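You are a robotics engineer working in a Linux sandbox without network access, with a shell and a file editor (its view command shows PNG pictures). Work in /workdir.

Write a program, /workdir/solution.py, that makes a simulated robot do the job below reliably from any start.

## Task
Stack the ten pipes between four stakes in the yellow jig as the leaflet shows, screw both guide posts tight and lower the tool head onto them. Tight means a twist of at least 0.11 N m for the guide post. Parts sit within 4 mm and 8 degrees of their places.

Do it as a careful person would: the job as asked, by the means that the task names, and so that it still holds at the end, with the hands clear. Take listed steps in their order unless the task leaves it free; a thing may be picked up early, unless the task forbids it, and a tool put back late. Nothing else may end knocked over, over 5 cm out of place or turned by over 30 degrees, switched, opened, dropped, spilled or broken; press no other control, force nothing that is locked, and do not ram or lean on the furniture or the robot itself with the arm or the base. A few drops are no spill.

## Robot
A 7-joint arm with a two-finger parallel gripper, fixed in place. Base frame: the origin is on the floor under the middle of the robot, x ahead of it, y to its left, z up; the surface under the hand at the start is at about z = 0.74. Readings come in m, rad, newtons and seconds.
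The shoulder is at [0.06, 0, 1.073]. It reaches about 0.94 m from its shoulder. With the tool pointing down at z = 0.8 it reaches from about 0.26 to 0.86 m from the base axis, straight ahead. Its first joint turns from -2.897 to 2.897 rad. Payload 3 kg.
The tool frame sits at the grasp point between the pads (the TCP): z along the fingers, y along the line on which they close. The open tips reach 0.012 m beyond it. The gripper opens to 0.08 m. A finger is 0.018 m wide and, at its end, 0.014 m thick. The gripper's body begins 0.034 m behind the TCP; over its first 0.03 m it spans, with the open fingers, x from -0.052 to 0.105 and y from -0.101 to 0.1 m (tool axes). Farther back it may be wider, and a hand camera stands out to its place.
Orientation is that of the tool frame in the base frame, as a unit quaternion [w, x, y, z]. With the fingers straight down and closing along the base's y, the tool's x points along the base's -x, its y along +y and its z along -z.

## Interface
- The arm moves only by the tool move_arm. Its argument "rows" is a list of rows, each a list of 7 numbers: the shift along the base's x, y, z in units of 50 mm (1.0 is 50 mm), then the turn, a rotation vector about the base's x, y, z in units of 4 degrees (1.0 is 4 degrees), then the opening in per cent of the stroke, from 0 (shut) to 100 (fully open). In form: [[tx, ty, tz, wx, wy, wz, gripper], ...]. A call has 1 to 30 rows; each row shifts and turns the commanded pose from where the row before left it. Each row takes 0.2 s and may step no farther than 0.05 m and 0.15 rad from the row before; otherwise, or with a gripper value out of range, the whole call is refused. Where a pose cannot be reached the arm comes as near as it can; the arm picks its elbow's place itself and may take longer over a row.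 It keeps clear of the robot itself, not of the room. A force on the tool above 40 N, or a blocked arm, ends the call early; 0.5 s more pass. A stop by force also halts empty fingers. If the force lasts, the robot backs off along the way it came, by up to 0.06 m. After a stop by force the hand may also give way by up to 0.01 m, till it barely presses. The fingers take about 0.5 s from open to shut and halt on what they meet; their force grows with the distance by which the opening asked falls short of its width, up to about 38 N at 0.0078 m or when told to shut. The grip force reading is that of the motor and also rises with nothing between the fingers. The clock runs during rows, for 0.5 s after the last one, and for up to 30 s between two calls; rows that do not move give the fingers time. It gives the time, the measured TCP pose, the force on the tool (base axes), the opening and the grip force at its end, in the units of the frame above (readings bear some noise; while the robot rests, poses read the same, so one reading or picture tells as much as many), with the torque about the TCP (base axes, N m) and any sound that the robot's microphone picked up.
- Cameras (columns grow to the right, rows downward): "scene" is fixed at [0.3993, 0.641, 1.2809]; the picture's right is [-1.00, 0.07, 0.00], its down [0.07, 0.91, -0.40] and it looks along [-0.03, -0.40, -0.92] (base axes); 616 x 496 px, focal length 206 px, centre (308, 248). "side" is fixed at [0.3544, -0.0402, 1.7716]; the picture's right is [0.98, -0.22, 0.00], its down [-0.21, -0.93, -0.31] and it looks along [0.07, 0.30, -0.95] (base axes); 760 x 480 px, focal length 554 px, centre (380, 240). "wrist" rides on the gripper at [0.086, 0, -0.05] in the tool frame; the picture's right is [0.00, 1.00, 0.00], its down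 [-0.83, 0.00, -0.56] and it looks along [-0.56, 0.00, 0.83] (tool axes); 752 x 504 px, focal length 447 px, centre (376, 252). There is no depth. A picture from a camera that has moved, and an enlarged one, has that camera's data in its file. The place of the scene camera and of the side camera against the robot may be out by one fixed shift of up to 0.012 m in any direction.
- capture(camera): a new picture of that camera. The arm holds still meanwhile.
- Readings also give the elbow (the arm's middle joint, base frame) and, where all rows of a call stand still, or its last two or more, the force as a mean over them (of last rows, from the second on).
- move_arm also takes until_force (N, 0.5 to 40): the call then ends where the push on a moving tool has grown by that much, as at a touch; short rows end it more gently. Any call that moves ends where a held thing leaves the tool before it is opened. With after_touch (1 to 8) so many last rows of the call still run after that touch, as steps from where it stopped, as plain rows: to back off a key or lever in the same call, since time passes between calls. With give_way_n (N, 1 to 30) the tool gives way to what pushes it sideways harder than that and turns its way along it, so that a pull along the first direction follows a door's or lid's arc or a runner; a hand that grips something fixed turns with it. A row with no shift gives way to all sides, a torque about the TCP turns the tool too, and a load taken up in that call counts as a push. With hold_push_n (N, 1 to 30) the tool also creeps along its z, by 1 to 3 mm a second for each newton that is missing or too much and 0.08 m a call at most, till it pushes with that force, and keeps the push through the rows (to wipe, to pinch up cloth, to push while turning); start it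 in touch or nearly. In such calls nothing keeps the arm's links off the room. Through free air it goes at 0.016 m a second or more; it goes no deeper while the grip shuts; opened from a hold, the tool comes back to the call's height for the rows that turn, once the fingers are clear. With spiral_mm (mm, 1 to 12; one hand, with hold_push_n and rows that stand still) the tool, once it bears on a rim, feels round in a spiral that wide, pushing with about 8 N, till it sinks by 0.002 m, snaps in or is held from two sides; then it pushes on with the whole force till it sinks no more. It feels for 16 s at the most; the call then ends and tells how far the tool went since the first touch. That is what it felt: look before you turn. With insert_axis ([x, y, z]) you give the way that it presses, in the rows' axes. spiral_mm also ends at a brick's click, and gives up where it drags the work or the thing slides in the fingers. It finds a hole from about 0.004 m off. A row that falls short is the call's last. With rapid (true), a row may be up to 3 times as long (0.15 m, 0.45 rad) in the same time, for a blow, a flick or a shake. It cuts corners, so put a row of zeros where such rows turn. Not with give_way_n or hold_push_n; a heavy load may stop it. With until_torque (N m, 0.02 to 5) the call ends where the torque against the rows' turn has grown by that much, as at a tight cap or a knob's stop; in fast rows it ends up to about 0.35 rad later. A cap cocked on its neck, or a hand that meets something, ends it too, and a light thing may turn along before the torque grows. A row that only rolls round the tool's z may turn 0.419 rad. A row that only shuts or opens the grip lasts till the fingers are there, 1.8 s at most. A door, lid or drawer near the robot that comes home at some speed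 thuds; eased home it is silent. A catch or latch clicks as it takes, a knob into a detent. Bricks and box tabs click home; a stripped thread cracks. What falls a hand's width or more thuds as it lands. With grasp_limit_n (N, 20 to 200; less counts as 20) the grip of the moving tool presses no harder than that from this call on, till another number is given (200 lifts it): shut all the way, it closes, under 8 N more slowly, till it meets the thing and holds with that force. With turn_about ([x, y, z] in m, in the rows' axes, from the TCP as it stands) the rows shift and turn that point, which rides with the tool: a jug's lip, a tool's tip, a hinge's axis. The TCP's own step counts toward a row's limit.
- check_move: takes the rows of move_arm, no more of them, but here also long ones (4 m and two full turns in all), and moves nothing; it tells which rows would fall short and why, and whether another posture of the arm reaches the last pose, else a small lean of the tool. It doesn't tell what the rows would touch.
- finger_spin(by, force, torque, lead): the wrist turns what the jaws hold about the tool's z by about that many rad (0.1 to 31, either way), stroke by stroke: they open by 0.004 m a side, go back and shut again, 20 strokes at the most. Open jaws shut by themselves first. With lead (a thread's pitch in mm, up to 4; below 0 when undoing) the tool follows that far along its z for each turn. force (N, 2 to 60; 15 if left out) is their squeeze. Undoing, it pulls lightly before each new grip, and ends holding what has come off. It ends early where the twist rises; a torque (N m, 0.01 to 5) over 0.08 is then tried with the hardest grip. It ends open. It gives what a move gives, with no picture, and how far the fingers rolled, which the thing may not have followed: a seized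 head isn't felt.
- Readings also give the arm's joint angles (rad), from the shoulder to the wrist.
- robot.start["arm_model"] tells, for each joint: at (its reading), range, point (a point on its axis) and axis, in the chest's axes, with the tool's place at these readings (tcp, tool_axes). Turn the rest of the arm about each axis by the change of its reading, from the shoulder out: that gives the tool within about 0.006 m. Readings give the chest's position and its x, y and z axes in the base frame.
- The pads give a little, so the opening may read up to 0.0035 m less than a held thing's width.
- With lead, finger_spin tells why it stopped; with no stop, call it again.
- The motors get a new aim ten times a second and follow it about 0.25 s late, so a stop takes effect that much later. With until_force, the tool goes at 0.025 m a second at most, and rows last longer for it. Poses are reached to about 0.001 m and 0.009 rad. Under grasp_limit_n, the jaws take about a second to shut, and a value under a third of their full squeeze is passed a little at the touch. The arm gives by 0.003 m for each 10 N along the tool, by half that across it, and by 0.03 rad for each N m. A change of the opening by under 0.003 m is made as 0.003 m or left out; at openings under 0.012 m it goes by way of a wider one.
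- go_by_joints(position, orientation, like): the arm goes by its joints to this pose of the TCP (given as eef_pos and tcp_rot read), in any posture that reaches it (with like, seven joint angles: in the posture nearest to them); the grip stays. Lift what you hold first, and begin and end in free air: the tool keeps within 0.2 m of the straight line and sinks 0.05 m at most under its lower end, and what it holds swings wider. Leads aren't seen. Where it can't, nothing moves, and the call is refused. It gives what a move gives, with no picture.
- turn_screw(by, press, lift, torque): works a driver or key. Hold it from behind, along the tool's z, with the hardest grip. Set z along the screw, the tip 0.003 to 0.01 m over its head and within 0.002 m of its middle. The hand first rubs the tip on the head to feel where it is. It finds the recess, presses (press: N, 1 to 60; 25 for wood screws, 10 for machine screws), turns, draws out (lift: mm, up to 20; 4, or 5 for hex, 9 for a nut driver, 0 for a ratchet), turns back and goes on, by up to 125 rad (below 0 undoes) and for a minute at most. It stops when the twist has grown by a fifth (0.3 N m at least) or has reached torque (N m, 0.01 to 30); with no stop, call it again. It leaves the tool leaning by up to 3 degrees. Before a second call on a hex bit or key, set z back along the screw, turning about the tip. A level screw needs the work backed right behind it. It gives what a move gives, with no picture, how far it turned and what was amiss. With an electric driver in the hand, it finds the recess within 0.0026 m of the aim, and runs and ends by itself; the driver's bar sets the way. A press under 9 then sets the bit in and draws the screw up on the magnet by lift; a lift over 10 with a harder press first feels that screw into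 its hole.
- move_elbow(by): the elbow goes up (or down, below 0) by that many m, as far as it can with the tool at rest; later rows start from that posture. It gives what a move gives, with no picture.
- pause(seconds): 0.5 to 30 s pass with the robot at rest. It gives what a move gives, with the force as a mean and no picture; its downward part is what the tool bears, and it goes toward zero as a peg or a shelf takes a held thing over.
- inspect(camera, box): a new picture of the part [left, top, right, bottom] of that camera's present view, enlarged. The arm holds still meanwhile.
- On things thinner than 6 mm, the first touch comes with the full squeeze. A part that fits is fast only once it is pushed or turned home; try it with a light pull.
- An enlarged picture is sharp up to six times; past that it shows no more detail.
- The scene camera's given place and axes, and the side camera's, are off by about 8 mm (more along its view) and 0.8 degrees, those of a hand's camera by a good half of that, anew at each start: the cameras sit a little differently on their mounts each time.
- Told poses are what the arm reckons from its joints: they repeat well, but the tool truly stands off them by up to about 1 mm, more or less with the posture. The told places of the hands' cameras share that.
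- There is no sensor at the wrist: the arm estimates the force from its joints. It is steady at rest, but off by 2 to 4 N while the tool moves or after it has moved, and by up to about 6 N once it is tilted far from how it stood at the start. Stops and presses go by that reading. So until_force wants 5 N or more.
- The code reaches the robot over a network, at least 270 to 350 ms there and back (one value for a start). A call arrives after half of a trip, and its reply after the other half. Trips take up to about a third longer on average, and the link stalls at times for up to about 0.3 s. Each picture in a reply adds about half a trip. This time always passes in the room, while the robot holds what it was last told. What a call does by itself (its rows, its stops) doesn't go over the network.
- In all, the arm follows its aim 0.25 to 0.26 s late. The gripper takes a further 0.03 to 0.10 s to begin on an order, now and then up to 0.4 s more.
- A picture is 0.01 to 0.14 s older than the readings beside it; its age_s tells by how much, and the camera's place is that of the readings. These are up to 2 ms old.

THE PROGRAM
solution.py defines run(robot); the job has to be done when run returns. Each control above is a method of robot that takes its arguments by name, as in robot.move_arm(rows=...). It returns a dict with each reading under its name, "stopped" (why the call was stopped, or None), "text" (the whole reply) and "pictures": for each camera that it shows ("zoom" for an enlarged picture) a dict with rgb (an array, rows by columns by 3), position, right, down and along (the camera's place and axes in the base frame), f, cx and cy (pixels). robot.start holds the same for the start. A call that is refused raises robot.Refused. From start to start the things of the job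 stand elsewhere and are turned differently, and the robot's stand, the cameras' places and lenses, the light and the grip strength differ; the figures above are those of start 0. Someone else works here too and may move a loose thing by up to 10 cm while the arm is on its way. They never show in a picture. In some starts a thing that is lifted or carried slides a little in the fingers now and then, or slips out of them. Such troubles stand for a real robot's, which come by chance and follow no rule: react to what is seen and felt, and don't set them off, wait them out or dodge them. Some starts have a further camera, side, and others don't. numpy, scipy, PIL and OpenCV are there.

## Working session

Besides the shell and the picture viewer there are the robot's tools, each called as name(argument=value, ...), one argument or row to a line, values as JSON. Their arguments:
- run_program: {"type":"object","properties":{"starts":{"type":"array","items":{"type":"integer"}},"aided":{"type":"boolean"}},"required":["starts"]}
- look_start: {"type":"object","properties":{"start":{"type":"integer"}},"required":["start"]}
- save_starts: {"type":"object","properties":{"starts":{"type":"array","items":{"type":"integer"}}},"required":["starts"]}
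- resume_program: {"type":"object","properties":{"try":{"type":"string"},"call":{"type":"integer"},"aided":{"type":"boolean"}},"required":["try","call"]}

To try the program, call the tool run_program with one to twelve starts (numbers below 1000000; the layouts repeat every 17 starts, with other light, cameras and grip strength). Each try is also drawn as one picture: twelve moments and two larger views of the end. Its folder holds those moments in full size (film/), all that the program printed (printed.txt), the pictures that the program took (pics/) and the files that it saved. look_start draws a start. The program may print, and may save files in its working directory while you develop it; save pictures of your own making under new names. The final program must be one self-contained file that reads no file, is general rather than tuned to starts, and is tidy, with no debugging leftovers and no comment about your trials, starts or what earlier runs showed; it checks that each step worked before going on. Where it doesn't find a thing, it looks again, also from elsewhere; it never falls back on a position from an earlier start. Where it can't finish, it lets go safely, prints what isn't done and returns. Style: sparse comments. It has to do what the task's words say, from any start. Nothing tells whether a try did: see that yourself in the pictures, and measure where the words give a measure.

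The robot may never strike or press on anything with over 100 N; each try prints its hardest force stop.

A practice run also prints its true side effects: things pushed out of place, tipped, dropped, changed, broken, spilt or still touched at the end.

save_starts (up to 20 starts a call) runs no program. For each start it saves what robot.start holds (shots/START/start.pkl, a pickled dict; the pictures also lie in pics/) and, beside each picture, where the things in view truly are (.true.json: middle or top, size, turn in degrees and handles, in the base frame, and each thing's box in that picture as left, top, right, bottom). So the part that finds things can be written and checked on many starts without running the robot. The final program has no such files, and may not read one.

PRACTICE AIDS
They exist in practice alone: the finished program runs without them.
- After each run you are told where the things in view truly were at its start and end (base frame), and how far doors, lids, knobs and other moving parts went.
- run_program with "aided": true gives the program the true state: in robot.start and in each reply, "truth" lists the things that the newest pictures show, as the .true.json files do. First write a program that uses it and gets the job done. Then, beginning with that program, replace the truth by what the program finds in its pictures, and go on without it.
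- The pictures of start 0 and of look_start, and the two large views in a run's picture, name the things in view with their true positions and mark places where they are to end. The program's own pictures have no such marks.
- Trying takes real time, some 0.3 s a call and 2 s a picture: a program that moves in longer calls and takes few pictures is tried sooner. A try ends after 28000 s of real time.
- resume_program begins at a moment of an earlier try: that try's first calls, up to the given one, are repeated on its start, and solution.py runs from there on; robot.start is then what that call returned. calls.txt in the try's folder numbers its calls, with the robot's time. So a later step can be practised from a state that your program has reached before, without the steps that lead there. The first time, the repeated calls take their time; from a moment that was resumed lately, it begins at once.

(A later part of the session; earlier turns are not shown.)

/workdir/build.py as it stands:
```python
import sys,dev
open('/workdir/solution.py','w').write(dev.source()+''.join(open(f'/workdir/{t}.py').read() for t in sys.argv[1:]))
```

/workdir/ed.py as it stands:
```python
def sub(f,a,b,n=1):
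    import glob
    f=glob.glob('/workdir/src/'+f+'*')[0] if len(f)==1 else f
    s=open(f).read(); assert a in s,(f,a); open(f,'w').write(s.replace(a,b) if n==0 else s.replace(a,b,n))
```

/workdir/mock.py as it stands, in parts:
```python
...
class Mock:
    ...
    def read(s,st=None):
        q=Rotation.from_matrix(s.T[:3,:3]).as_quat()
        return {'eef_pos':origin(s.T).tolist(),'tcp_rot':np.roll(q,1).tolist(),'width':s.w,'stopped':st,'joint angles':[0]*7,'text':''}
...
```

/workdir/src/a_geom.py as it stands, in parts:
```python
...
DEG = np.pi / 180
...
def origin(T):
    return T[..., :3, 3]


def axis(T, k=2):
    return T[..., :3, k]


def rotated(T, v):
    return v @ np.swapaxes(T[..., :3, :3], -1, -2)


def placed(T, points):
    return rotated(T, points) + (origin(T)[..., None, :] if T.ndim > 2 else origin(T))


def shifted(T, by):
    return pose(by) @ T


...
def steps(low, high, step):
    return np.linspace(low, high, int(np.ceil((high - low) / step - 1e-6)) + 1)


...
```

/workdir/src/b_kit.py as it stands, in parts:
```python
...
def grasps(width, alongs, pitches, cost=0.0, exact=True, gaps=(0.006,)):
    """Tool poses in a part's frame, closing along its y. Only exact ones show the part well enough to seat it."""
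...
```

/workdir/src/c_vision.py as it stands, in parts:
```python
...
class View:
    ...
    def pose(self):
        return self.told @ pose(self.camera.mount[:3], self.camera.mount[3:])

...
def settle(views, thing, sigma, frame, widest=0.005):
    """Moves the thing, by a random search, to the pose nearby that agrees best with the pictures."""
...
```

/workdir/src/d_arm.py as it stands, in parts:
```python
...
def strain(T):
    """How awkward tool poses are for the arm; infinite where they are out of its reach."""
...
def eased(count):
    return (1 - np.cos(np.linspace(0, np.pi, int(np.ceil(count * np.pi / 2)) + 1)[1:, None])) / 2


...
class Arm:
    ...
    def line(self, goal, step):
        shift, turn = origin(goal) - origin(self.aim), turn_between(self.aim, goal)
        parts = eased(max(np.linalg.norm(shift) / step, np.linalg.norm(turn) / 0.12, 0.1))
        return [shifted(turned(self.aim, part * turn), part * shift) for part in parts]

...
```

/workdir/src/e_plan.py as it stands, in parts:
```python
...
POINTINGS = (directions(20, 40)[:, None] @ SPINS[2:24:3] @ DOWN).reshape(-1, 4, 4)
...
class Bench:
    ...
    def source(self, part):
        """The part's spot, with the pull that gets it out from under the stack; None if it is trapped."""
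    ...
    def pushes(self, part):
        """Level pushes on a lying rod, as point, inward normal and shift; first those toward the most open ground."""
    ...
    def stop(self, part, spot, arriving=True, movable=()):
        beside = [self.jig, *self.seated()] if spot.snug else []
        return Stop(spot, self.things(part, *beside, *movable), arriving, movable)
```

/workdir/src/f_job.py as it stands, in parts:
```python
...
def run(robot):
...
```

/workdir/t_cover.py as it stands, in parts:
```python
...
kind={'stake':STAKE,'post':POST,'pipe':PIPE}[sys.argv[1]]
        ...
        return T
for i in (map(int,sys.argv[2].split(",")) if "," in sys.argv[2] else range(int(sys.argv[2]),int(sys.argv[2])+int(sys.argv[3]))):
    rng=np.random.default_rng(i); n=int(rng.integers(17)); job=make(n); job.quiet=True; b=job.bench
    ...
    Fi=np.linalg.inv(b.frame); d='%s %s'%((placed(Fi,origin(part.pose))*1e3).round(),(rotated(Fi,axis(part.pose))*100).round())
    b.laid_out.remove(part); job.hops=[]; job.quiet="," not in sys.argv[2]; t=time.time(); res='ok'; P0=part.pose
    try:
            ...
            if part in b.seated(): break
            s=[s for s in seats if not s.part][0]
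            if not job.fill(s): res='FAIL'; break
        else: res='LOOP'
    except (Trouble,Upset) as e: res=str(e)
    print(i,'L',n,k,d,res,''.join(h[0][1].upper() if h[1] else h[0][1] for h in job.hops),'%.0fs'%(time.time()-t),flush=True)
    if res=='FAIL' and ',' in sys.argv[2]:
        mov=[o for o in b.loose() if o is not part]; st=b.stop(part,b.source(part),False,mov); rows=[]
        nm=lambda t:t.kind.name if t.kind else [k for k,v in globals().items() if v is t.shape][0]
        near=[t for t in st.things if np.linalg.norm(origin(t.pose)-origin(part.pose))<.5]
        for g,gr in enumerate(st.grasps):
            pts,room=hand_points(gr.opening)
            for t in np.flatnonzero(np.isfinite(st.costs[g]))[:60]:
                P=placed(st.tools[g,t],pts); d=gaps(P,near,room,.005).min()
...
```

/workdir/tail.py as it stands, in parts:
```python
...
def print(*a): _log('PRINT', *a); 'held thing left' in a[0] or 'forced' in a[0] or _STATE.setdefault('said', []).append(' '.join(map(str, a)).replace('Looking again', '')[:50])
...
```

```bash
cd /workdir && grep -nE "head|40 N|PRINT|DROP|PLAN stake.*->" runs/025_start10008/log.txt | cut -c1-230 | head -50
```

```text
7:  62.5 search tool head 1 of 1 views 10 pic 10 t 1.6 [0.47] [  19. -115.   64.] [-0.0, 0.0, 1.0]
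9:  62.5 PLAN tool head 12 0 t 0.0 [  19. -114.   70.] tilt 0 yaw 50 span 0.480 -> [ -10. -155.   71.] tilt 0 yaw 6 span 0.436 g [0. 0. 6.]
10:  81.3    align tool head 1 pic 11 0.44 moved [ 0.1 -0.3 -0.1] turn 0.1 err [ 1.  -0.8 -0.8]
14:  93.5    inhand tool head pic 12 0.40 n 1 w 0.0599 moved [0.3 0.4 0.2] turn 0.4 err [ 0.   0.2 -1.4]
18: 119.7    align tool head 3 pic 15 0.61 moved [ 0.8  0.4 -1. ] turn 0.2 err [ 1.4 -0.8 -0.8]
19: 119.7 PLAN stake 1 0 t 0.1 [-400.  -83.   55.] tilt 0 yaw 16 span 0.593 -> [83. 45. 62.] tilt 0 yaw 42 span 0.648 g [ 0.   0.  12.5]
24: 140.8 DROP stake 0.22 [-398.  -82.  171.] tilt 0 yaw 16 span 0.591
26: 145.2 PRINT Looking again: forced.
39: 165.4 PLAN stake 1 16042 t 6.1 [-366.   -7.   21.] tilt 21 yaw 63 span 0.626 -> [-500.  -97.   16.] tilt 20 yaw -37 span 0.599 g [10.  0. 22.]
59: 226.3 PLAN stake 1 16038 t 7.6 [-366.   -7.   21.] tilt 21 yaw 63 span 0.627 -> [-150. -177.   16.] tilt 20 yaw -10 span 0.381 g [10.  0. 22.]
76: 292.7 PLAN stake 1 36 t 3.5 [-366.   -7.   21.] tilt 21 yaw 63 span 0.627 -> [-150. -177.   16.] tilt 20 yaw -10 span 0.381 g [10.  0. 22.]
81: 327.8    move_arm {} z 0.7772 F [-0.2, -0.9, 0.7] Tz 0.11 w 0.0112 stopped in row 15: the force on the tool passed its limit at 40 N (the readings are from after the stop) ['stops so far: 1, the hardest at 40 N']
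82: 327.8 PRINT Looking again: stopped in row 15: the force on the tool passed its limit at 40 N (the readings are from after the stop); the commanded pose is now the measured one.
84: 340.8    move_arm {'until_force': 7.5} z 0.7604 F [-1.4, -1.4, 0.9] Tz 0.13 w 0.0112 stopped in row 9: TOUCH ['stops so far: 1, the hardest at 40 N']
86: 344.9    move_arm {'until_force': 15} z 0.8072 F [-0.5, -1.1, -1.1] Tz -0.05 w 0.0191  ['stops so far: 1, the hardest at 40 N']
96: 360.6 PLAN stake 1 36 t 3.5 [-365.   -6.   21.] tilt 21 yaw 64 span 0.628 -> [-150. -177.   16.] tilt 20 yaw -10 span 0.381 g [10.  0. 22.]
98: 383.4    move_arm {'until_force': 7.5} z 0.7605 F [-0.4, 0.4, -0.2] Tz 0.24 w 0.0241  ['stops so far: 1, the hardest at 40 N']
102: 397.8    move_arm {'until_force': 7.5} z 0.7550 F [0.6, 0.4, 2.0] Tz 0.27 w 0.0112 stopped in row 8: TOUCH ['stops so far: 1, the hardest at 40 N']
107: 420.5    align tool head 2 pic 39 0.33 moved [1.4 0.6 0.7] turn 0.4 err [-8.4 -1.6 -0.2]
109: 420.5 PLAN stake 1 0 t 1.1 [-149. -181.   16.] tilt 42 yaw 170 span 0.370 -> [88. 36. 77.] tilt 48 yaw 42 span 0.573 g [-10.   0.  28.]
111: 437.4    move_arm {'until_force': 7.5} z 0.7558 F [-0.8, 0.9, 0.3] Tz 0.35 w 0.0241  ['stops so far: 1, the hardest at 40 N']
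116: 457.7    move_arm {'until_force': 7.5} z 0.8171 F [-0.8, 0.6, 1.6] Tz 0.34 w 0.0112 stopped in row 20: TOUCH ['stops so far: 1, the hardest at 40 N']
119: 462.3 PLAN stake 1 0 t 0.1 [-399.  -29.   55.] tilt 0 yaw 18 span 0.641 -> [-83.  45.  62.] tilt 0 yaw 44 span 0.633 g [ 0.   0.  12.5]
121: 474.2    move_arm {'until_force': 7.5} z 0.7948 F [-1.5, 0.2, 0.9] Tz 0.27 w 0.0241  ['stops so far: 1, the hardest at 40 N']
124: 479.4 DROP stake 0.39 [-362.  -12.  171.] tilt 0 yaw 21 span 0.638
126: 483.6 PRINT Looking again: forced.
127: 487.8    move_arm {'until_force': 15} z 0.9612 F [-1.3, -1.5, 0.1] Tz -0.14 w 0.0079  ['stops so far: 1, the hardest at 40 N']
128: 496.0    go_by_joints {'position': [0.396, 0.6205, 1.1493], 'orientation': [0.006, 0.951, -0.31, 0.016], 'like': [1.074503376089182, 0.0, 0.0, 2.1, 0.0, 1.1, -1.4368665079803833]} z 1.1490 F [0.0, -0.5, -0.1] Tz -0.03 w 0.007
136: 506.6 PLAN stake 1 0 t 0.0 [-361.  -12.   49.] tilt 0 yaw 51 span 0.640 -> [-83.  45.  62.] tilt 0 yaw 44 span 0.633 g [ 0.   0.  12.5]
138: 523.7    move_arm {'until_force': 7.5} z 0.7892 F [-1.6, -0.3, -1.8] Tz 0.25 w 0.0239  ['stops so far: 1, the hardest at 40 N']
143: 537.8    move_arm {'until_force': 7.5} z 0.8012 F [0.3, 0.6, 0.2] Tz 0.26 w 0.0115 stopped in row 20: TOUCH ['stops so far: 1, the hardest at 40 N']
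146: 542.5 PLAN stake 1 0 t 0.1 [-399.   27.   55.] tilt 6 yaw 35 span 0.674 -> [ 83. -45.  62.] tilt 6 yaw 44 span 0.546 g [ 0.   0.  12.5]
148: 552.4    move_arm {'until_force': 7.5} z 0.7940 F [-0.6, -1.1, 1.0] Tz 0.1 w 0.0245  ['stops so far: 1, the hardest at 40 N']
151: 556.9 DROP stake 0.17 [-400.   26.  171.] tilt 6 yaw 35 span 0.671
153: 561.1 PRINT Looking again: forced.
154: 565.3    move_arm {'until_force': 15} z 0.9602 F [0.8, 0.0, -0.1] Tz 0.01 w 0.0079  ['stops so far: 1, the hardest at 40 N']
159: 578.0 PLAN stake 1 0 t 0.1 [-400.   26.   55.] tilt 6 yaw 35 span 0.673 -> [ 83. -45.  62.] tilt 6 yaw 44 span 0.546 g [ 0.   0.  12.5]
161: 593.2    move_arm {'until_force': 7.5} z 0.7954 F [-1.2, 1.0, 0.4] Tz 0.15 w 0.0239  ['stops so far: 1, the hardest at 40 N']
166: 608.5    move_arm {'until_force': 7.5} z 0.8017 F [-1.1, -1.2, 1.4] Tz 0.18 w 0.0115 stopped in row 17: TOUCH ['stops so far: 1, the hardest at 40 N']
169: 613.2 PLAN stake 1 0 t 0.1 [-399.   81.   55.] tilt 18 yaw 6 span 0.685 -> [-83. -45.  62.] tilt 18 yaw 74 span 0.531 g [ 0.   0.  12.5]
171: 625.1    move_arm {'until_force': 7.5} z 0.7944 F [-1.0, 0.6, -0.1] Tz 0.3 w 0.0245  ['stops so far: 1, the hardest at 40 N']
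174: 630.8 DROP stake 0.51 [-277.   54.  171.] tilt 17 yaw 30 span 0.619
176: 635.0 PRINT Looking again: forced.
177: 639.2    move_arm {'until_force': 15} z 0.9583 F [0.4, -0.4, 0.3] Tz 0.07 w 0.0079  ['stops so far: 1, the hardest at 40 N']
185: 654.9 PLAN stake 1 13039 t 11.4 [-264.   44.   14.] tilt 5 yaw 54 span 0.675 -> [-500.  -57.   13.] tilt 0 yaw 145 span 0.674 g [-7.  0. 22.]
188: 690.4    move_arm {'until_force': 7.5} z 0.7743 F [0.2, -0.1, 0.6] Tz 0.33 w 0.0461  ['stops so far: 1, the hardest at 40 N']
193: 704.5    move_arm {'until_force': 7.5} z 0.7607 F [-0.5, 0.6, -1.7] Tz 0.35 w 0.0333 stopped in row 9: TOUCH ['stops so far: 1, the hardest at 40 N']
199: 722.4 PLAN stake 1 42 t 5.8 [-256.   40.   15.] tilt 5 yaw 55 span 0.669 -> [-465.  -87.   13.] tilt 0 yaw 146 span 0.631 g [-7.  0. 12.]
201: 740.0    move_arm {'until_force': 7.5} z 0.7546 F [-1.2, -0.5, 1.1] Tz 0.18 w 0.0243  ['stops so far: 1, the hardest at 40 N']
205: 755.3    move_arm {'until_force': 7.5} z 0.7517 F [-0.5, -0.4, 0.6] Tz 0.28 w 0.0112 stopped in row 8: TOUCH ['stops so far: 1, the hardest at 40 N']
```

```bash
cd /workdir && cat > /tmp/e4.py <<'E'
from ed import sub
sub('e','''        if arriving and (spot.depth or spot.snug):
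            self.costs[[not grasp.exact for grasp in self.grasps]] = np.inf
        self.checked = ~np.isfinite(self.costs)
''','''        if arriving and (spot.depth or spot.snug):
            self.costs[[not grasp.exact for grasp in self.grasps]] = np.inf
        self.margin = 0.008 if arriving and not (spot.depth or spot.snug) else 0.0005
        self.checked = ~np.isfinite(self.costs)
''')
sub('e','''        if min(hand.min(), arm.min()) < 0.0005 or np.isinf(strain(around)).any():''',
'''        if min(hand[0], arm.min()) < 0.0005 or (hand[1:] < self.margin).any() or np.isinf(strain(around)).any():''')
E
PYTHONPATH=/workdir python /tmp/e4.py; export OMP_NUM_THREADS=1 OPENBLAS_NUM_THREADS=1
nohup python t_cover.py post 0 40 > /tmp/cpost.txt 2>&1 &
nohup sh -c "python t_cover.py stake 20 40 > /tmp/cstake.txt; python t_cover.py pipe 0 30 > /tmp/cpipe.txt" > /dev/null 2>&1 &
sleep 570; cat /tmp/cpost.txt /tmp/cstake.txt
```

```text
0 L 14 1 [-25. -91.  11.] [99. 10.  0.] FAIL __ 27s
1 L 8 1 [ 378. -187.   25.] [ 92. -31. -24.] ok U 0s
2 L 14 0 [193.  59.  28.] [38. 92.  3.] ok uU 6s
Traceback (most recent call last):
  File "/workdir/t_cover.py", line 49, in <module>
    if not job.fill(s): res='FAIL'; break
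           ~~~~~~~~^^^
  File "<string>", line 1359, in fill
  File "<string>", line 1360, in <genexpr>
  File "/workdir/mock.py", line 30, in nudge
    def nudge(s,part): s.cur=part; return super().nudge(part)
                                          ~~~~~~~~~~~~~^^^^^^
  File "<string>", line 1345, in nudge
  File "/workdir/mock.py", line 32, in push
    s.arm.robot.held=0; super().push(start,end,force); p=s.nudged=s.cur; d=origin(end)-origin(start); p.pose=shifted(p.pose,d*(1-.004/np.linalg.norm(d))); s.hops.append(('__',0))
                        ~~~~~~~~~~~~^^^^^^^^^^^^^^^^^
  File "<string>", line 1335, in push
  File "<string>", line 730, in run
  File "<string>", line 724, in order
  File "/workdir/mock.py", line 15, in move_arm
    assert 1<=len(rows)<=30,len(rows)
           ^^^^^^^^^^^^^^^^
AssertionError: 32
20 L 15 1 [-428.  -98.    6.] [ 35. -94.   0.] ok tT 9s
21 L 5 3 [-118.   43.   18.] [85. 53.  0.] FAIL ______ 308s
22 L 13 1 [-346.  -97.    6.] [-57. -82.   0.] ok iiT 16s
23 L 0 2 [-165.  107.   14.] [ 29.  94. -17.] ok iitT 112s
24 L 6 1 [-240.   40.   21.] [-94.  -4. -34.] ok iiT 64s
25 L 8 0 [-448.  -40.    6.] [-68.  74.   0.] ok TtT 17s
```

```bash
cd /workdir && pkill -f t_cover; cat > /tmp/e5.py <<'E'
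from ed import sub
sub('d','''        parts = eased(max(np.linalg.norm(shift) / step, np.linalg.norm(turn) / 0.12, 0.1))
''','''        parts = eased(np.clip(max(np.linalg.norm(shift) / step, np.linalg.norm(turn) / 0.12), 0.1, 19))
''')
sub('d','self.run(self.line(some[-1], 0.03)[:30])','self.run(self.line(some[-1], 0.03))')
E
PYTHONPATH=/workdir python /tmp/e5.py; pkill -f t_cover; export OMP_NUM_THREADS=1 OPENBLAS_NUM_THREADS=1
(timeout 500 python t_cover.py post 0, > /tmp/a.txt 2>&1 ; true) ; sed -i 's/map(int,sys.argv\[2\].split(","))/map(int,sys.argv[2].strip(",").split(","))/' t_cover.py
timeout 500 python t_cover.py post 0,3 > /tmp/a.txt 2>&1 & timeout 500 python t_cover.py stake 21, > /tmp/b.txt 2>&1; wait; cut -c1-200 /tmp/a.txt /tmp/b.txt
```

```text
nudge [-173. -106.   20.] tilt  0 yaw  -51 span 0.452 [25.  3.  0.] t7.4
nudge [-152. -104.   20.] tilt  0 yaw  -48 span 0.450 [25.  3.  0.] t14.3
0 L 14 1 [-25. -91.  11.] [99. 10.  0.] FAIL __ 22s
    -12.3 0.016 [-7.  0. 36.] tilt 48 yaw  -68 span 0.544 pipe -15.3 cost inf arm 40 ['tool head']
    -12.8 0.016 [-7.  0. 36.] tilt 48 yaw  -68 span 0.544 pipe -15.7 cost inf arm 40 ['tool head']
    -13.5 0.016 [-10.   0.  36.] tilt 42 yaw  -66 span 0.505 pipe -16.1 cost inf arm 40 ['tool head']
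nudge [-160.  -82.   27.] tilt 20 yaw  -74 span 0.491 [ 79. -13.   0.] t11.0
tool  [  34. -166.   65.] tilt  0 yaw   -2 span 0.372 -> [ -45. -155.   65.] tilt  0 yaw   -9 span 0.389 g [0. 0. 6.] rows 53 zmax 0.90 t17.3
guide [  65. -111.   11.] tilt 42 yaw  -92 span 0.461 -> [-124.    0.  155.] tilt 50 yaw  -45 span 0.465 g [-7.  0. 36.] rows 91 zmax 1.00 t0.7
3 L 13 0 [-10. -99.  11.] [ 99. -17.  -3.] ok _oU 12s
nudge [-170.   22.   31.] tilt 20 yaw   19 span 0.655 [21. 13.  0.] t41.9
nudge [-56.  93.  31.] tilt 20 yaw   29 span 0.703 [-21. -13.   0.] t81.2
nudge [-170.   22.   31.] tilt 20 yaw   19 span 0.655 [21. 13.  0.] t120.4
nudge [-56.  93.  31.] tilt 20 yaw   29 span 0.703 [-21. -13.   0.] t157.0
nudge [-170.   22.   31.] tilt 20 yaw   19 span 0.655 [21. 13.  0.] t195.5
nudge [-56.  93.  31.] tilt 20 yaw   29 span 0.703 [-21. -13.   0.] t237.3
21 L 5 3 [-118.   43.   18.] [85. 53.  0.] FAIL ______ 274s
    1.5 0.012 [10.  0.  0.] tilt 20 yaw  -66 span 0.574 stake 1.5 cost 11.1 arm 40 ['pipe']
    1.5 0.012 [10.  0.  0.] tilt 20 yaw  -66 span 0.574 stake 1.5 cost 11.3 arm 40 ['pipe']
    0.1 0.012 [-10.   0.   4.] tilt 35 yaw  113 span 0.568 JIG 0.1 cost inf arm 40 ['pipe']
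```

```bash
cd /workdir && cat > /tmp/e6.py <<'E'
from ed import sub
sub('e','''        for point, inward, shift in self.pushes(part):
            tools = pose(turn=np.arctan2(inward[1], inward[0]) * Z) @ POINTINGS @ pose(-0.012 * Z)
            tips = placed(tools, hand[hand[:, 2] > -0.013])
            height = tips[..., 2] - tips[..., 2].min(1, keepdims=True)
            ahead = np.where(height < 0.0035 + part.kind.girth / 2, tips @ inward, -1).max(1)
            tools = shifted(tools, point - np.outer(ahead + 0.004, inward) - np.outer(tips[..., 2].min(1) + 0.0035, Z))
''','''        for (point, inward, shift), under in product(self.pushes(part), (0.0035, -0.0025)):
            tools = pose(turn=np.arctan2(inward[1], inward[0]) * Z) @ POINTINGS @ pose(-0.012 * Z)
            tips = placed(tools, hand[hand[:, 2] > -0.013])
            lowest = tips[..., 2].min(1)
            ahead = np.where(tips[..., 2] - lowest[:, None] < under + part.kind.girth / 2, tips @ inward, -1).max(1)
            tools = shifted(tools, point - np.outer(ahead + 0.004, inward) - np.outer(lowest + under, Z))
''')
sub('a','from functools import lru_cache\n','from functools import lru_cache\nfrom itertools import product\n')
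E
PYTHONPATH=/workdir python /tmp/e6.py; export OMP_NUM_THREADS=1 OPENBLAS_NUM_THREADS=1
timeout 550 python t_cover.py post 0,3 > /tmp/a.txt 2>&1 & timeout 550 python t_cover.py post 4 14 > /tmp/b.txt 2>&1; wait; cut -c1-200 /tmp/a.txt /tmp/b.txt
```

```text
nudge [-173. -106.   20.] tilt  0 yaw  -51 span 0.452 [25.  3.  0.] t9.6
nudge [-152. -104.   20.] tilt  0 yaw  -48 span 0.450 [25.  3.  0.] t18.0
0 L 14 1 [-25. -91.  11.] [99. 10.  0.] FAIL __ 29s
    -12.3 0.016 [-7.  0. 36.] tilt 48 yaw  -68 span 0.544 pipe -15.3 cost inf arm 40 ['tool head']
    -12.8 0.016 [-7.  0. 36.] tilt 48 yaw  -68 span 0.544 pipe -15.7 cost inf arm 40 ['tool head']
    -13.5 0.016 [-10.   0.  36.] tilt 42 yaw  -66 span 0.505 pipe -16.1 cost inf arm 40 ['tool head']
nudge [-157.  -76.   35.] tilt 20 yaw  -29 span 0.493 [ 79. -13.   0.] t10.7
tool  [  34. -166.   65.] tilt  0 yaw   -2 span 0.372 -> [ -45. -155.   65.] tilt  0 yaw   -9 span 0.389 g [0. 0. 6.] rows 47 zmax 0.90 t17.4
guide [  65. -111.   11.] tilt 42 yaw  -92 span 0.461 -> [-124.    0.  155.] tilt 50 yaw  -45 span 0.465 g [-7.  0. 36.] rows 91 zmax 1.00 t0.8
3 L 13 0 [-10. -99.  11.] [ 99. -17.  -3.] ok _oU 13s
4 L 12 1 [186. -20.  28.] [ 32. -94.  12.] FAIL ______ 35s
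5 L 11 1 [-171.  -25.   27.] [-84.  54.   7.] ok U 1s
6 L 7 1 [439.  41.  11.] [-46. -89.   0.] ok uU 3s
7 L 16 1 [382.  71.  17.] [16. 99.  0.] ok uU 3s
8 L 12 0 [442. -30.  11.] [ 24. -97.  -3.] FAIL _____U 16s
9 L 7 1 [397. -93.  11.] [-92.  38.   0.] ok U 0s
10 L 13 1 [133. -70.  23.] [-37. -93.   0.] ok ooU 23s
11 L 2 0 [125.  32.  23.] [98. 18.  0.] FAIL U 4s
12 L 10 0 [196. 109.  21.] [ -5.  97. -24.] ok uU 3s
13 L 15 1 [366.  79.  11.] [ -7. 100.   0.] ok uU 2s
14 L 2 1 [159.  -8.  24.] [-49. -87.  -7.] ok uU 5s
15 L 15 1 [331. -25.  19.] [ 95.  27. -17.] ok U 1s
16 L 9 1 [346. -93.  16.] [ 32. -93. -17.] FAIL ______ 61s
17 L 12 1 [449.  81.  12.] [97. 23. -7.] FAIL _ 3s
```

```bash
cd /workdir && for d in runs/0*; do [ -f $d/log.txt ] && grep -q "left the tool" $d/log.txt && { echo "== $d"; grep -E "left the tool|search (guide|stake|pipe|tool).* of [12] |PRINT (Stop|Done|Not)" $d/log.txt | tail -n +2| sed 's/move_arm.*stopped in/../' | grep -v "views 10" | cut -c1-170 | head -6; }; done 2>/dev/null | head -70
```

```text
== runs/008_start202
 go z 1.0191 span 0.505 err [-38.5 -61.3  12.1] [-0.1 -0.  -0.2] 503.5 F [0.3, -0.9, 0.9] w 0.0 19.3 stopped in row 9: the held thing left the tool; the commanded pose is
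== runs/008_start206
== runs/008_start209
== runs/010_start303
 158.8    .. row 4: the held thing left the tool; the commanded pose is now the measured one']
 158.8 PRINT Looking again: stopped in row 4: the held thing left the tool; the commanded pose is now the measured one.
 178.9 search stake 1 of 1 views 3 pic 20 t 0.6 [0.46] [-400.   25.   42.] [-0.0, -0.0, 1.0]
 630.8 search guide post 1 of 1 views 3 pic 62 t 0.7 [0.35] [ 375. -161.   15.] [-0.19, -0.97, -0.18]
1409.7 PRINT Done: stakes and pipes are stacked, both guide posts are tight and the tool head is on them.
== runs/017_start323
 140.1    .. row 9: the held thing left the tool ['heard: thud']
 140.1 PRINT Looking again: stopped in row 9: the held thing left the tool; the commanded pose is now the measured one.
 160.2 search stake 0 of 1 views 3 pic 17 t 2.9 [0.17, 0.19, 0.05, 0.05, 0.27, 0.19, 0.18, 0.0, 0.08, 0.03]
 176.8 search stake 0 of 1 views 6 pic 20 t 4.8 [0.19, 0.07, 0.19, 0.0, 0.15, 0.21, 0.04, 0.12, 0.11, 0.05]
 199.1 search stake 1 of 1 views 6 pic 23 t 1.1 [0.35] [-326.   62.    5.] [-0.02, 1.0, -0.05]
 327.9 search stake 0 of 1 views 3 pic 31 t 3.0 [0.19, 0.25, 0.24, 0.25, 0.2, 0.19, 0.25, 0.25, 0.25, 0.24]
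== runs/017_start325
 508.4    .. row 14: the held thing left the tool ['heard: thud']
 508.4 PRINT Looking again: stopped in row 14: the held thing left the tool; the commanded pose is now the measured one.
 527.8 search guide post 0 of 1 views 3 pic 56 t 2.8 [0.07, 0.09, 0.11, 0.08, 0.08, 0.13, 0.11, 0.15, 0.09, 0.12]
 546.7 search guide post 1 of 1 views 6 pic 59 t 1.1 [0.38] [245.  70.  21.] [-0.44, 0.9, 0.02]
 956.0 PRINT Done: the stack is built, the posts are tight, the head is on.
== runs/018_start9001
 139.6 search stake 0 of 1 views 3 pic 14 t 0.8 
 154.3 search stake 0 of 1 views 6 pic 17 t 1.0 
 171.0 search stake 0 of 1 views 6 pic 20 t 1.4 
 190.8 search stake 1 of 1 views 6 pic 23 t 1.5 [0.56] [-362.  -56.   37.] [0.0, 0.0, 1.0]
 272.2 search stake 1 of 1 views 3 pic 30 t 0.6 [0.41] [-399.  -29.   44.] [0.0, 0.0, 1.0]
 352.2 search stake 0 of 1 views 3 pic 37 t 0.8 
== runs/018_start9003
 116.1 search stake 1 of 1 views 3 pic 14 t 0.7 [0.49] [-399.  -85.   43.] [0.0, -0.0, 1.0]
 164.7 search stake 0 of 1 views 3 pic 18 t 0.5 
 179.2 search stake 0 of 1 views 6 pic 21 t 1.2 
 196.0 search stake 0 of 1 views 6 pic 24 t 1.3 
 215.6 search stake 1 of 1 views 6 pic 27 t 1.3 [0.65] [-296.  -17.   51.] [-0.02, -0.99, -0.13]
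 280.6    .. row 26: the held thing left the tool ['heard: thud, thud']
== runs/018_start9008
 140.7 search stake 0 of 1 views 3 pic 14 t 0.8 
 155.5 search stake 0 of 1 views 6 pic 17 t 1.2 
 172.1 search stake 0 of 1 views 6 pic 20 t 1.0 
 191.0 search stake 1 of 1 views 6 pic 23 t 1.6 [0.58] [-341.  -46.   36.] [-0.0, -0.0, 1.0]
 191.0 search tool head 0 of 1 views 6 pic 23 t 13.0 [0.28, 0.25, 0.24, 0.23, 0.21, 0.23, 0.22, 0.24, 0.2, 0.22]
 226.6 search tool head 0 of 1 views 6 pic 26 t 5.9 [0.26, 0.2, 0.23, 0.24, 0.22, 0.22, 0.18, 0.14, 0.17, 0.16]
== runs/022_start319
 533.6    .. row 15: the held thing left the tool ['heard: thud']
 533.6 PRINT Looking again: stopped in row 15: the held thing left the tool; the commanded pose is now the measured one.
 551.1 search guide post 1 of 1 views 3 pic 56 t 0.8 [0.36] [256.  12.  18.] [-0.93, -0.37, 0.06]
 918.6 PRINT Done: the stack is built, the posts are tight, the head is on.
== runs/023_start333
 170.4    .. row 10: the held thing left the tool 
 170.4 PRINT Looking again: stopped in row 10: the held thing left the tool; the commanded pose is now the measured one.
 191.6 search stake 1 of 1 views 3 pic 20 t 1.0 [0.65] [20. 23. 15.] [0.98, 0.18, 0.01]
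 696.1 search stake 0 of 1 views 3 pic 56 t 0.7 
 710.4 search stake 0 of 1 views 6 pic 59 t 1.1 
 727.2 search stake 0 of 1 views 6 pic 62 t 1.2 
== runs/024_start10001
 129.4 search stake 1 of 1 views 3 pic 14 t 0.9 [0.52] [-399.  -85.   42.] [-0.0, -0.0, 1.0]
 211.0 search stake 1 of 1 views 3 pic 21 t 0.9 [0.69] [-115.   56.   18.] [0.31, 0.95, 0.0]
 299.0    .. row 4: the held thing left the tool 
 299.0 PRINT Looking again: stopped in row 4: the held thing left the tool; the commanded pose is now the measured one.
 320.9 search stake 1 of 1 views 3 pic 30 t 0.5 [0.7] [-499.  -69.    6.] [-0.03, -1.0, 0.0]
 410.9 search stake 1 of 1 views 3 pic 37 t 0.5 [0.5] [-137.   36.   49.] [-0.0, 0.0, 1.0]
== runs/025_start10006
 116.0 search stake 1 of 1 views 3 pic 14 t 0.7 [0.42] [-290.   26.   33.] [-0.07, -0.46, 0.88]
 214.9 search stake 1 of 1 views 3 pic 21 t 0.4 [0.63] [-355.   30.    6.] [0.28, 0.96, -0.0]
 373.6 search stake 1 of 1 views 3 pic 32 t 0.7 [0.65] [-348.   52.    6.] [0.3, 0.95, -0.0]
 610.4 search stake 1 of 1 views 3 pic 49 t 0.6 [0.58] [-4. 10. 27.] [-0.52, 0.8, 0.28]
 664.9 search stake 1 of 1 views 3 pic 53 t 0.7 [0.63] [-4. 10. 27.] [-0.52, 0.81, 0.27]
 718.9 search stake 1 of 1 views 3 pic 57 t 0.7 [0.62] [-4. 10. 27.] [-0.52, 0.8, 0.28]
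```

```bash
cd /workdir && export OMP_NUM_THREADS=1 OPENBLAS_NUM_THREADS=1
timeout 550 python t_cover.py post 4,8,11 > /tmp/a.txt 2>&1 & timeout 550 python t_cover.py post 16,17 > /tmp/b.txt 2>&1; wait; cut -c1-180 /tmp/a.txt /tmp/b.txt
```

```text
nudge [ 215. -106.   45.] tilt  0 yaw   90 span 0.551 [-26.  76.   0.] t8.4
nudge [135.  40.  41.] tilt 20 yaw   35 span 0.658 [24.  8.  0.] t14.6
nudge [205.  66.  40.] tilt 20 yaw  129 span 0.659 [-24.  -8.   0.] t17.6
nudge [135.  40.  41.] tilt 20 yaw   35 span 0.658 [24.  8.  0.] t23.8
nudge [205.  66.  40.] tilt 20 yaw  129 span 0.659 [-24.  -8.   0.] t26.9
nudge [135.  40.  41.] tilt 20 yaw   35 span 0.658 [24.  8.  0.] t33.1
4 L 12 1 [186. -20.  28.] [ 32. -94.  12.] FAIL ______ 35s
    -2.4 0.024 [10.  0.  0.] tilt 20 yaw   34 span 0.690 CRADLE -2.4 cost inf arm 40 []
    -2.8 0.024 [4. 0. 0.] tilt 20 yaw   34 span 0.690 CRADLE -2.8 cost inf arm 40 []
    -3.3 0.024 [10.  0.  0.] tilt 13 yaw   37 span 0.659 stake -3.3 cost inf arm 40 []
nudge [420. -89.  21.] tilt 20 yaw    9 span 0.625 [49. 12.  0.] t6.0
nudge [ 503. -103.   22.] tilt 20 yaw   59 span 0.669 [-6. 24.  0.] t7.7
nudge [500. -89.  21.] tilt 20 yaw   13 span 0.677 [-6. 24.  0.] t9.3
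nudge [495. -69.  21.] tilt 20 yaw   12 span 0.688 [-6. 24.  0.] t10.9
nudge [450. -21.  23.] tilt 40 yaw  187 span 0.672 [24.  6.  0.] t12.6
guide [400.  45. 142.] tilt 25 yaw    3 span 0.689 -> [-124.    0.  155.] tilt 25 yaw   40 span 0.527 g [ 0.  0. 40.] rows 116 zmax 1.10 t14.3
8 L 12 0 [442. -30.  11.] [ 24. -97.  -3.] FAIL _____U 15s
guide [400.  45. 142.] tilt  0 yaw   48 span 0.591 -> [-124.    0.  155.] tilt  0 yaw   43 span 0.463 g [ 0.  0. 40.] rows 95 zmax 1.10 t2.8
11 L 2 0 [125.  32.  23.] [98. 18.  0.] FAIL U 4s
Traceback (most recent call last):
  File "/workdir/t_cover.py", line 54, in <module>
    mov=[o for o in b.loose() if o is not part]; st=b.stop(part,b.source(part),False,mov); rows=[]
                                                    ~~~~~~^^^^^^^^^^^^^^^^^^^^^^^^^^^^^^^
  File "<string>", line 1062, in stop
AttributeError: 'NoneType' object has no attribute 'snug'
nudge [317. -99.  35.] tilt 20 yaw   55 span 0.633 [24.  8.  0.] t11.4
nudge [320.  45.  47.] tilt  0 yaw   49 span 0.689 [  8. -24.   0.] t21.2
nudge [ 344. -116.   25.] tilt  0 yaw   58 span 0.573 [24.  8.  0.] t30.8
nudge [347.  32.  47.] tilt  0 yaw   51 span 0.692 [  8. -24.   0.] t39.6
nudge [ 426. -198.   19.] tilt  0 yaw   68 span 0.573 [-8. 24.  0.] t48.6
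nudge [347.  32.  47.] tilt  0 yaw   51 span 0.692 [  8. -24.   0.] t57.3
16 L 9 1 [346. -93.  16.] [ 32. -93. -17.] FAIL ______ 64s
    2.0 0.016 [  7.   0. -60.] tilt 18 yaw   56 span 0.581 SOCKET 2.2 cost 1.6 arm 40 []
    2.0 0.016 [  7.   0. -60.] tilt 18 yaw   56 span 0.581 SOCKET 2.0 cost 1.7 arm 40 []
    2.0 0.016 [  7.   0. -45.] tilt 10 yaw   59 span 0.611 SOCKET 4.3 cost 0.7 arm 40 []
nudge [363.  26.  33.] tilt 40 yaw  135 span 0.654 [-11.  49.   0.] t5.7
17 L 12 1 [449.  81.  12.] [97. 23. -7.] FAIL _ 3s
```

```bash
cd /workdir && export OMP_NUM_THREADS=1 OPENBLAS_NUM_THREADS=1; python - <<'E'
import sys
src=open('t_cover.py').read()
src=src[:src.index("    b.laid_out.remove(part)")]+'''
    s=[s for s in seats if not s.part][0]
    rests=b.rests(part,kind.lying); print(len(rests))
    def summary(st):
        for g in range(len(st.grasps)): st.settle(g)
        return st.costs.min(1)
    c0=summary(b.stop(part,b.source(part),False)); cg=summary(b.stop(part,s))
    gs=lambda c:[(g,tuple((origin(kind.grasps[g].pose)*1e3).round()[[0,2]].astype(int).tolist()),round(float(c[g]),1)) for g in np.flatnonzero(np.isfinite(c)).tolist()]
    print('src',gs(c0)); print('goal',gs(cg))
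    for r in rests:
        c=summary(b.stop(part,r)); print((placed(Fi,origin(r.pose))*1e3).round(),rotated(Fi,axis(r.pose)).round(),np.isfinite(c).sum(),np.min(c+c0).round(1),np.min(c+cg).round(1))
'''
sys.argv=['','post','16,']; exec(src)
E
```

```text
13
src [(63, (7, 0), 2.3), (64, (10, 0), 3.0), (65, (10, 0), 1.5), (69, (4, 0), 3.8), (71, (7, 0), 1.4)]
goal [(0, (0, 40), 0.0), (1, (0, 40), 0.0), (2, (0, 40), 0.1), (3, (0, 40), 0.1), (4, (0, 40), 0.3), (5, (0, 40), 0.5), (6, (0, 0), 1.4), (7, (0, 0), 1.4), (8, (-4, 0), 1.4), (9, (-4, 0), 1.4), (10, (-7, 0), 1.4), (11, (-7, 0), 1.4), (12, (-10, 0), 1.4), (13, (-10, 0), 1.4), (14, (0, 0), 1.6), (15, (0, 0), 1.6), (16, (-4, 0), 1.6), (17, (-4, 0), 1.6), (18, (-7, 0), 1.6), (19, (-7, 0), 1.6), (20, (-10, 0), 1.6), (21, (-10, 0), 1.6), (22, (0, 0), 2.0), (23, (0, 0), 2.0), (24, (-4, 0), 2.0), (25, (-4, 0), 2.0), (26, (-7, 0), 2.0), (27, (-7, 0), 2.0), (28, (-10, 0), 2.0), (29, (-10, 0), 2.0), (30, (0, 0), 2.4), (31, (0, 0), 2.4), (32, (-4, 0), 2.4), (33, (-4, 0), 2.4), (34, (-7, 0), 2.4), (35, (-7, 0), 2.4), (36, (0, 36), 0.8), (37, (0, 36), 0.8), (38, (-4, 36), 0.8), (39, (-4, 36), 0.8), (40, (-7, 36), 0.8), (41, (-7, 36), 0.8), (42, (-10, 36), 0.8), (43, (-10, 36), 0.8), (44, (0, 36), 1.1), (45, (0, 36), 1.1), (46, (-4, 36), 1.1), (47, (-4, 36), 1.1), (48, (-7, 36), 1.1), (49, (-7, 36), 1.1), (50, (-10, 36), 1.1), (51, (-10, 36), 1.1)]
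[400. -45. 142.] [0. 0. 1.] 52 inf 0.0
[400.  45. 142.] [0. 0. 1.] 50 inf 0.2
[-500. -115.   12.] [-0. -1.  0.] 37 inf 2.2
[-500.  -35.   12.] [0. 1. 0.] 19 inf 3.2
[-500.    5.   12.] [-0. -1.  0.] 11 inf inf
[-500.   45.   12.] [0. 1. 0.] 15 inf inf
[ 480. -115.   12.] [-0. -1.  0.] 34 1.4 inf
[480.   5.  12.] [0. 1. 0.] 8 inf inf
[480.   5.  12.] [-0. -1.  0.] 6 2.2 inf
[-45. 125.  12.] [-1.  0.  0.] 0 inf inf
[-10. 125.  12.] [ 1. -0.  0.] 0 inf inf
[ 95. 125.  12.] [ 1. -0.  0.] 0 inf inf
[ 60. 125.  12.] [-1.  0.  0.] 0 inf inf
```

```bash
cd /workdir && export OMP_NUM_THREADS=1 OPENBLAS_NUM_THREADS=1; python - <<'E'
import sys
src=open('t_cover.py').read()
src=src[:src.index("    b.laid_out.remove(part)")]+'''
    s=[s for s in seats if not s.part][0]
    rests=b.rests(part,kind.lying); print(len(rests))
    def summary(st):
        for g in range(len(st.grasps)): st.settle(g)
        return st.costs.min(1)
    C=np.array([summary(b.stop(part,b.source(part),False)),*[summary(b.stop(part,r)) for r in rests],summary(b.stop(part,s))])
    print((C[:,None]+C).min(2).round(1))
    for k in (0,7,9,3,4): print(k,np.flatnonzero(np.isfinite(C[k])))
    for g,gr in enumerate(kind.grasps): print(g,(origin(gr.pose)*1e3).round()[[0,2]],round(np.degrees(np.arctan2(gr.pose[0,2],-gr.pose[2,2]))),gr.opening,end='; ') if g>=50 else 0
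'''
sys.argv=['','post','16,']; exec(src)
E
```

```text
13
[[2.7 inf inf inf inf inf inf 1.4 inf 2.2 inf inf inf inf inf]
 [inf 0.  0.2 2.2 3.3 inf inf inf inf inf inf inf inf inf 0. ]
 [inf 0.2 0.2 2.2 3.5 inf inf inf inf inf inf inf inf inf 0.2]
 [inf 2.2 2.2 0.3 0.3 0.3 0.3 inf 0.3 inf inf inf inf inf 2.2]
 [inf 3.3 3.5 0.3 0.2 0.3 0.2 inf 0.2 inf inf inf inf inf 3.2]
 [inf inf inf 0.3 0.3 0.4 0.4 inf 1.  inf inf inf inf inf inf]
 [inf inf inf 0.3 0.2 0.4 0.2 inf 0.2 inf inf inf inf inf inf]
 [1.4 inf inf inf inf inf inf 0.  inf 0.9 inf inf inf inf inf]
 [inf inf inf 0.3 0.2 1.  0.2 inf 0.2 inf inf inf inf inf inf]
 [2.2 inf inf inf inf inf inf 0.9 inf 1.4 inf inf inf inf inf]
 [inf inf inf inf inf inf inf inf inf inf inf inf inf inf inf]
 [inf inf inf inf inf inf inf inf inf inf inf inf inf inf inf]
 [inf inf inf inf inf inf inf inf inf inf inf inf inf inf inf]
 [inf inf inf inf inf inf inf inf inf inf inf inf inf inf inf]
 [inf 0.  0.2 2.2 3.2 inf inf inf inf inf inf inf inf inf 0. ]]
0 [63 64 65 69 71]
7 [ 60  61  62  63  64  65  68  69  70  71  86  87  88  89  92  93  94  95 110 111 112 113 116 117 118 119 134 135 136 137 140 141 142 143]
9 [60 61 62 63 64 65]
3 [ 11  12  13  19  20  21  26  27  28  29  34  35  40  41  42  43  48  49  50  51  55  56  57  74  75  76  77  82  83  98  99 100 101 122 123 124 125]
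4 [ 34  35  55  56  57  74  75  76  77  98  99 100 101 106 107 122 123 124 125]
50 [-10.  36.] 50 0.028; 51 [-10.  36.] 50 0.022; 52 [0. 0.] 90 0.036000000000000004; 53 [0. 0.] 90 0.03; 54 [-4.  0.] 90 0.036000000000000004; 55 [-4.  0.] 90 0.03; 56 [-7.  0.] 90 0.036000000000000004; 57 [-7.  0.] 90 0.03; 58 [0. 0.] -70 0.036000000000000004; 59 [0. 0.] -70 0.03; 60 [4. 0.] -70 0.036000000000000004; 61 [4. 0.] -70 0.03; 62 [7. 0.] -70 0.036000000000000004; 63 [7. 0.] -70 0.03; 64 [10.  0.] -70 0.036000000000000004; 65 [10.  0.] -70 0.03; 66 [0. 0.] -90 0.036000000000000004; 67 [0. 0.] -90 0.03; 68 [4. 0.] -90 0.036000000000000004; 69 [4. 0.] -90 0.03; 70 [7. 0.] -90 0.036000000000000004; 71 [7. 0.] -90 0.03; 72 [  0. -30.] 90 0.028; 73 [  0. -30.] 90 0.022; 74 [ -4. -30.] 90 0.028; 75 [ -4. -30.] 90 0.022; 76 [ -7. -30.] 90 0.028; 77 [ -7. -30.] 90 0.022; 78 [  0. -30.] 72 0.028; 79 [  0. -30.] 72 0.022; 80 [ -4. -30.] 72 0.028; 81 [ -4. -30.] 72 0.022; 82 [ -7. -30.] 72 0.028; 83 [ -7. -30.] 72 0.022; 84 [  0. -30.] -72 0.028; 85 [  0. -30.] -72 0.022; 86 [  4. -30.] -72 0.028; 87 [  4. -30.] -72 0.022; 88 [  7. -30.] -72 0.028; 89 [  7. -30.] -72 0.022; 90 [  0. -30.] -90 0.028; 91 [  0. -30.] -90 0.022; 92 [  4. -30.] -90 0.028; 93 [  4. -30.] -90 0.022; 94 [  7. -30.] -90 0.028; 95 [  7. -30.] -90 0.022; 96 [  0. -45.] 90 0.028; 97 [  0. -45.] 90 0.022; 98 [ -4. -45.] 90 0.028; 99 [ -4. -45.] 90 0.022; 100 [ -7. -45.] 90 0.028; 101 [ -7. -45.] 90 0.022; 102 [  0. -45.] 72 0.028; 103 [  0. -45.] 72 0.022; 104 [ -4. -45.] 72 0.028; 105 [ -4. -45.] 72 0.022; 106 [ -7. -45.] 72 0.028; 107 [ -7. -45.] 72 0.022; 108 [  0. -45.] -72 0.028; 109 [  0. -45.] -72 0.022; 110 [  4. -45.] -72 0.028; 111 [  4. -45.] -72 0.022; 112 [  7. -45.] -72 0.028; 113 [  7. -45.] -72 0.022; 114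 [  0. -45.] -90 0.028; 115 [  0. -45.] -90 0.022; 116 [  4. -45.] -90 0.028; 117 [  4. -45.] -90 0.022; 118 [  7. -45.] -90 0.028; 119 [  7. -45.] -90 0.022; 120 [  0. -60.] 90 0.028; 121 [  0. -60.] 90 0.022; 122 [ -4. -60.] 90 0.028; 123 [ -4. -60.] 90 0.022; 124 [ -7. -60.] 90 0.028; 125 [ -7. -60.] 90 0.022; 126 [  0. -60.] 72 0.028; 127 [  0. -60.] 72 0.022; 128 [ -4. -60.] 72 0.028; 129 [ -4. -60.] 72 0.022; 130 [ -7. -60.] 72 0.028; 131 [ -7. -60.] 72 0.022; 132 [  0. -60.] -72 0.028; 133 [  0. -60.] -72 0.022; 134 [  4. -60.] -72 0.028; 135 [  4. -60.] -72 0.022; 136 [  7. -60.] -72 0.028; 137 [  7. -60.] -72 0.022; 138 [  0. -60.] -90 0.028; 139 [  0. -60.] -90 0.022; 140 [  4. -60.] -90 0.028; 141 [  4. -60.] -90 0.022; 142 [  7. -60.] -90 0.028; 143 [  7. -60.] -90 0.022; 
```

```bash
cd /workdir && cat > /tmp/e7.py <<'E'
from ed import sub
sub('e','steps(0, 270, 90) * DEG','steps(0, 315, 45) * DEG')
E
PYTHONPATH=/workdir python /tmp/e7.py; export OMP_NUM_THREADS=1 OPENBLAS_NUM_THREADS=1
timeout 550 python t_cover.py post 16,4 > /tmp/a.txt 2>&1 & timeout 550 python t_cover.py post 18 22 > /tmp/b.txt 2>&1; wait; cut -c1-180 /tmp/a.txt /tmp/b.txt
```

```text
nudge [317. -99.  35.] tilt 20 yaw   55 span 0.633 [24.  8.  0.] t11.6
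nudge [320.  45.  47.] tilt  0 yaw   49 span 0.689 [  8. -24.   0.] t22.4
nudge [ 344. -116.   25.] tilt  0 yaw   58 span 0.573 [24.  8.  0.] t34.3
nudge [347.  32.  47.] tilt  0 yaw   51 span 0.692 [  8. -24.   0.] t45.2
nudge [ 426. -198.   19.] tilt  0 yaw   68 span 0.573 [-8. 24.  0.] t56.6
nudge [347.  32.  47.] tilt  0 yaw   51 span 0.692 [  8. -24.   0.] t67.4
16 L 9 1 [346. -93.  16.] [ 32. -93. -17.] FAIL ______ 77s
    2.0 0.016 [  7.   0. -60.] tilt 18 yaw   56 span 0.581 SOCKET 2.2 cost 1.6 arm 40 []
    2.0 0.016 [  7.   0. -60.] tilt 18 yaw   56 span 0.581 SOCKET 2.0 cost 1.7 arm 40 []
    2.0 0.016 [  7.   0. -45.] tilt 10 yaw   59 span 0.611 SOCKET 4.3 cost 0.7 arm 40 []
nudge [ 215. -106.   45.] tilt  0 yaw   90 span 0.551 [-26.  76.   0.] t10.0
nudge [135.  40.  41.] tilt 20 yaw   35 span 0.658 [24.  8.  0.] t17.6
nudge [205.  66.  40.] tilt 20 yaw  129 span 0.659 [-24.  -8.   0.] t22.2
nudge [135.  40.  41.] tilt 20 yaw   35 span 0.658 [24.  8.  0.] t29.9
nudge [205.  66.  40.] tilt 20 yaw  129 span 0.659 [-24.  -8.   0.] t34.3
nudge [135.  40.  41.] tilt 20 yaw   35 span 0.658 [24.  8.  0.] t41.6
4 L 12 1 [186. -20.  28.] [ 32. -94.  12.] FAIL ______ 44s
    -2.4 0.024 [10.  0.  0.] tilt 20 yaw   34 span 0.690 CRADLE -2.4 cost inf arm 40 []
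    -2.8 0.024 [4. 0. 0.] tilt 20 yaw   34 span 0.690 CRADLE -2.8 cost inf arm 40 []
    -3.3 0.024 [10.  0.  0.] tilt 13 yaw   37 span 0.659 stake -3.3 cost inf arm 40 []
18 L 15 0 [428.  26.  16.] [-61. -79.   7.] ok U 1s
19 L 10 0 [405.  -1.  15.] [-84.  53. -12.] ok uU 5s
20 L 15 0 [102. -88.  25.] [-98. -14. -12.] ok uU 7s
21 L 5 1 [158. -15.  20.] [29. 96. -3.] ok ouU 15s
22 L 13 0 [ 99. 117.  15.] [ 60. -80.   3.] FAIL U 9s
23 L 0 1 [270. -87.  25.] [-55. -80. -24.] ok U 0s
24 L 6 0 [160.  19.  24.] [ 70. -71.   7.] ok _U 13s
25 L 8 0 [167.  70.  17.] [-18.  97. -17.] ok uU 5s
26 L 14 0 [189. -53.  28.] [-5. 98. 17.] ok uU 7s
27 L 0 1 [396. 215.  19.] [ 98.   6. -17.] FAIL  4s
28 L 11 1 [376.  63.  22.] [ 96.  20. -17.] ok uU 3s
29 L 15 0 [-115.  -94.   17.] [-78.  62.   7.] ok oU 9s
30 L 1 0 [ 412. -120.   26.] [-79. -56. -24.] ok U 0s
31 L 9 1 [241. -93.  22.] [94. 31. 12.] ok U 1s
32 L 14 0 [160. -23.  25.] [-44.  89. -12.] ok uU 6s
33 L 14 0 [156.  99.  11.] [ -3. 100.   0.] ok uU 3s
34 L 1 0 [368. -47.  13.] [-58. -81. -12.] ok UuU 12s
35 L 1 0 [95. 96. 11.] [ 94. -33.   0.] FAIL ____U 45s
36 L 6 0 [59. 97. 14.] [-82.  57. -12.] FAIL ______U 56s
37 L 2 1 [-158.  -60.   25.] [ 77.  62. -12.] ok uU 6s
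38 L 4 0 [ 358. -120.   18.] [ 50. -85. -17.] ok U 0s
39 L 16 1 [140. -74.  28.] [-34.  92.  17.] ok oU 8s
```

```bash
cd /workdir && cat > /tmp/e8.py <<'E'
from ed import sub
sub('e','steps(0, 315, 45) * DEG','steps(0, 270, 90) * DEG')
E
PYTHONPATH=/workdir python /tmp/e8.py; python build.py tail drops; python -m pyflakes solution.py | head
```

```text
python3.13: No module named pyflakes
```

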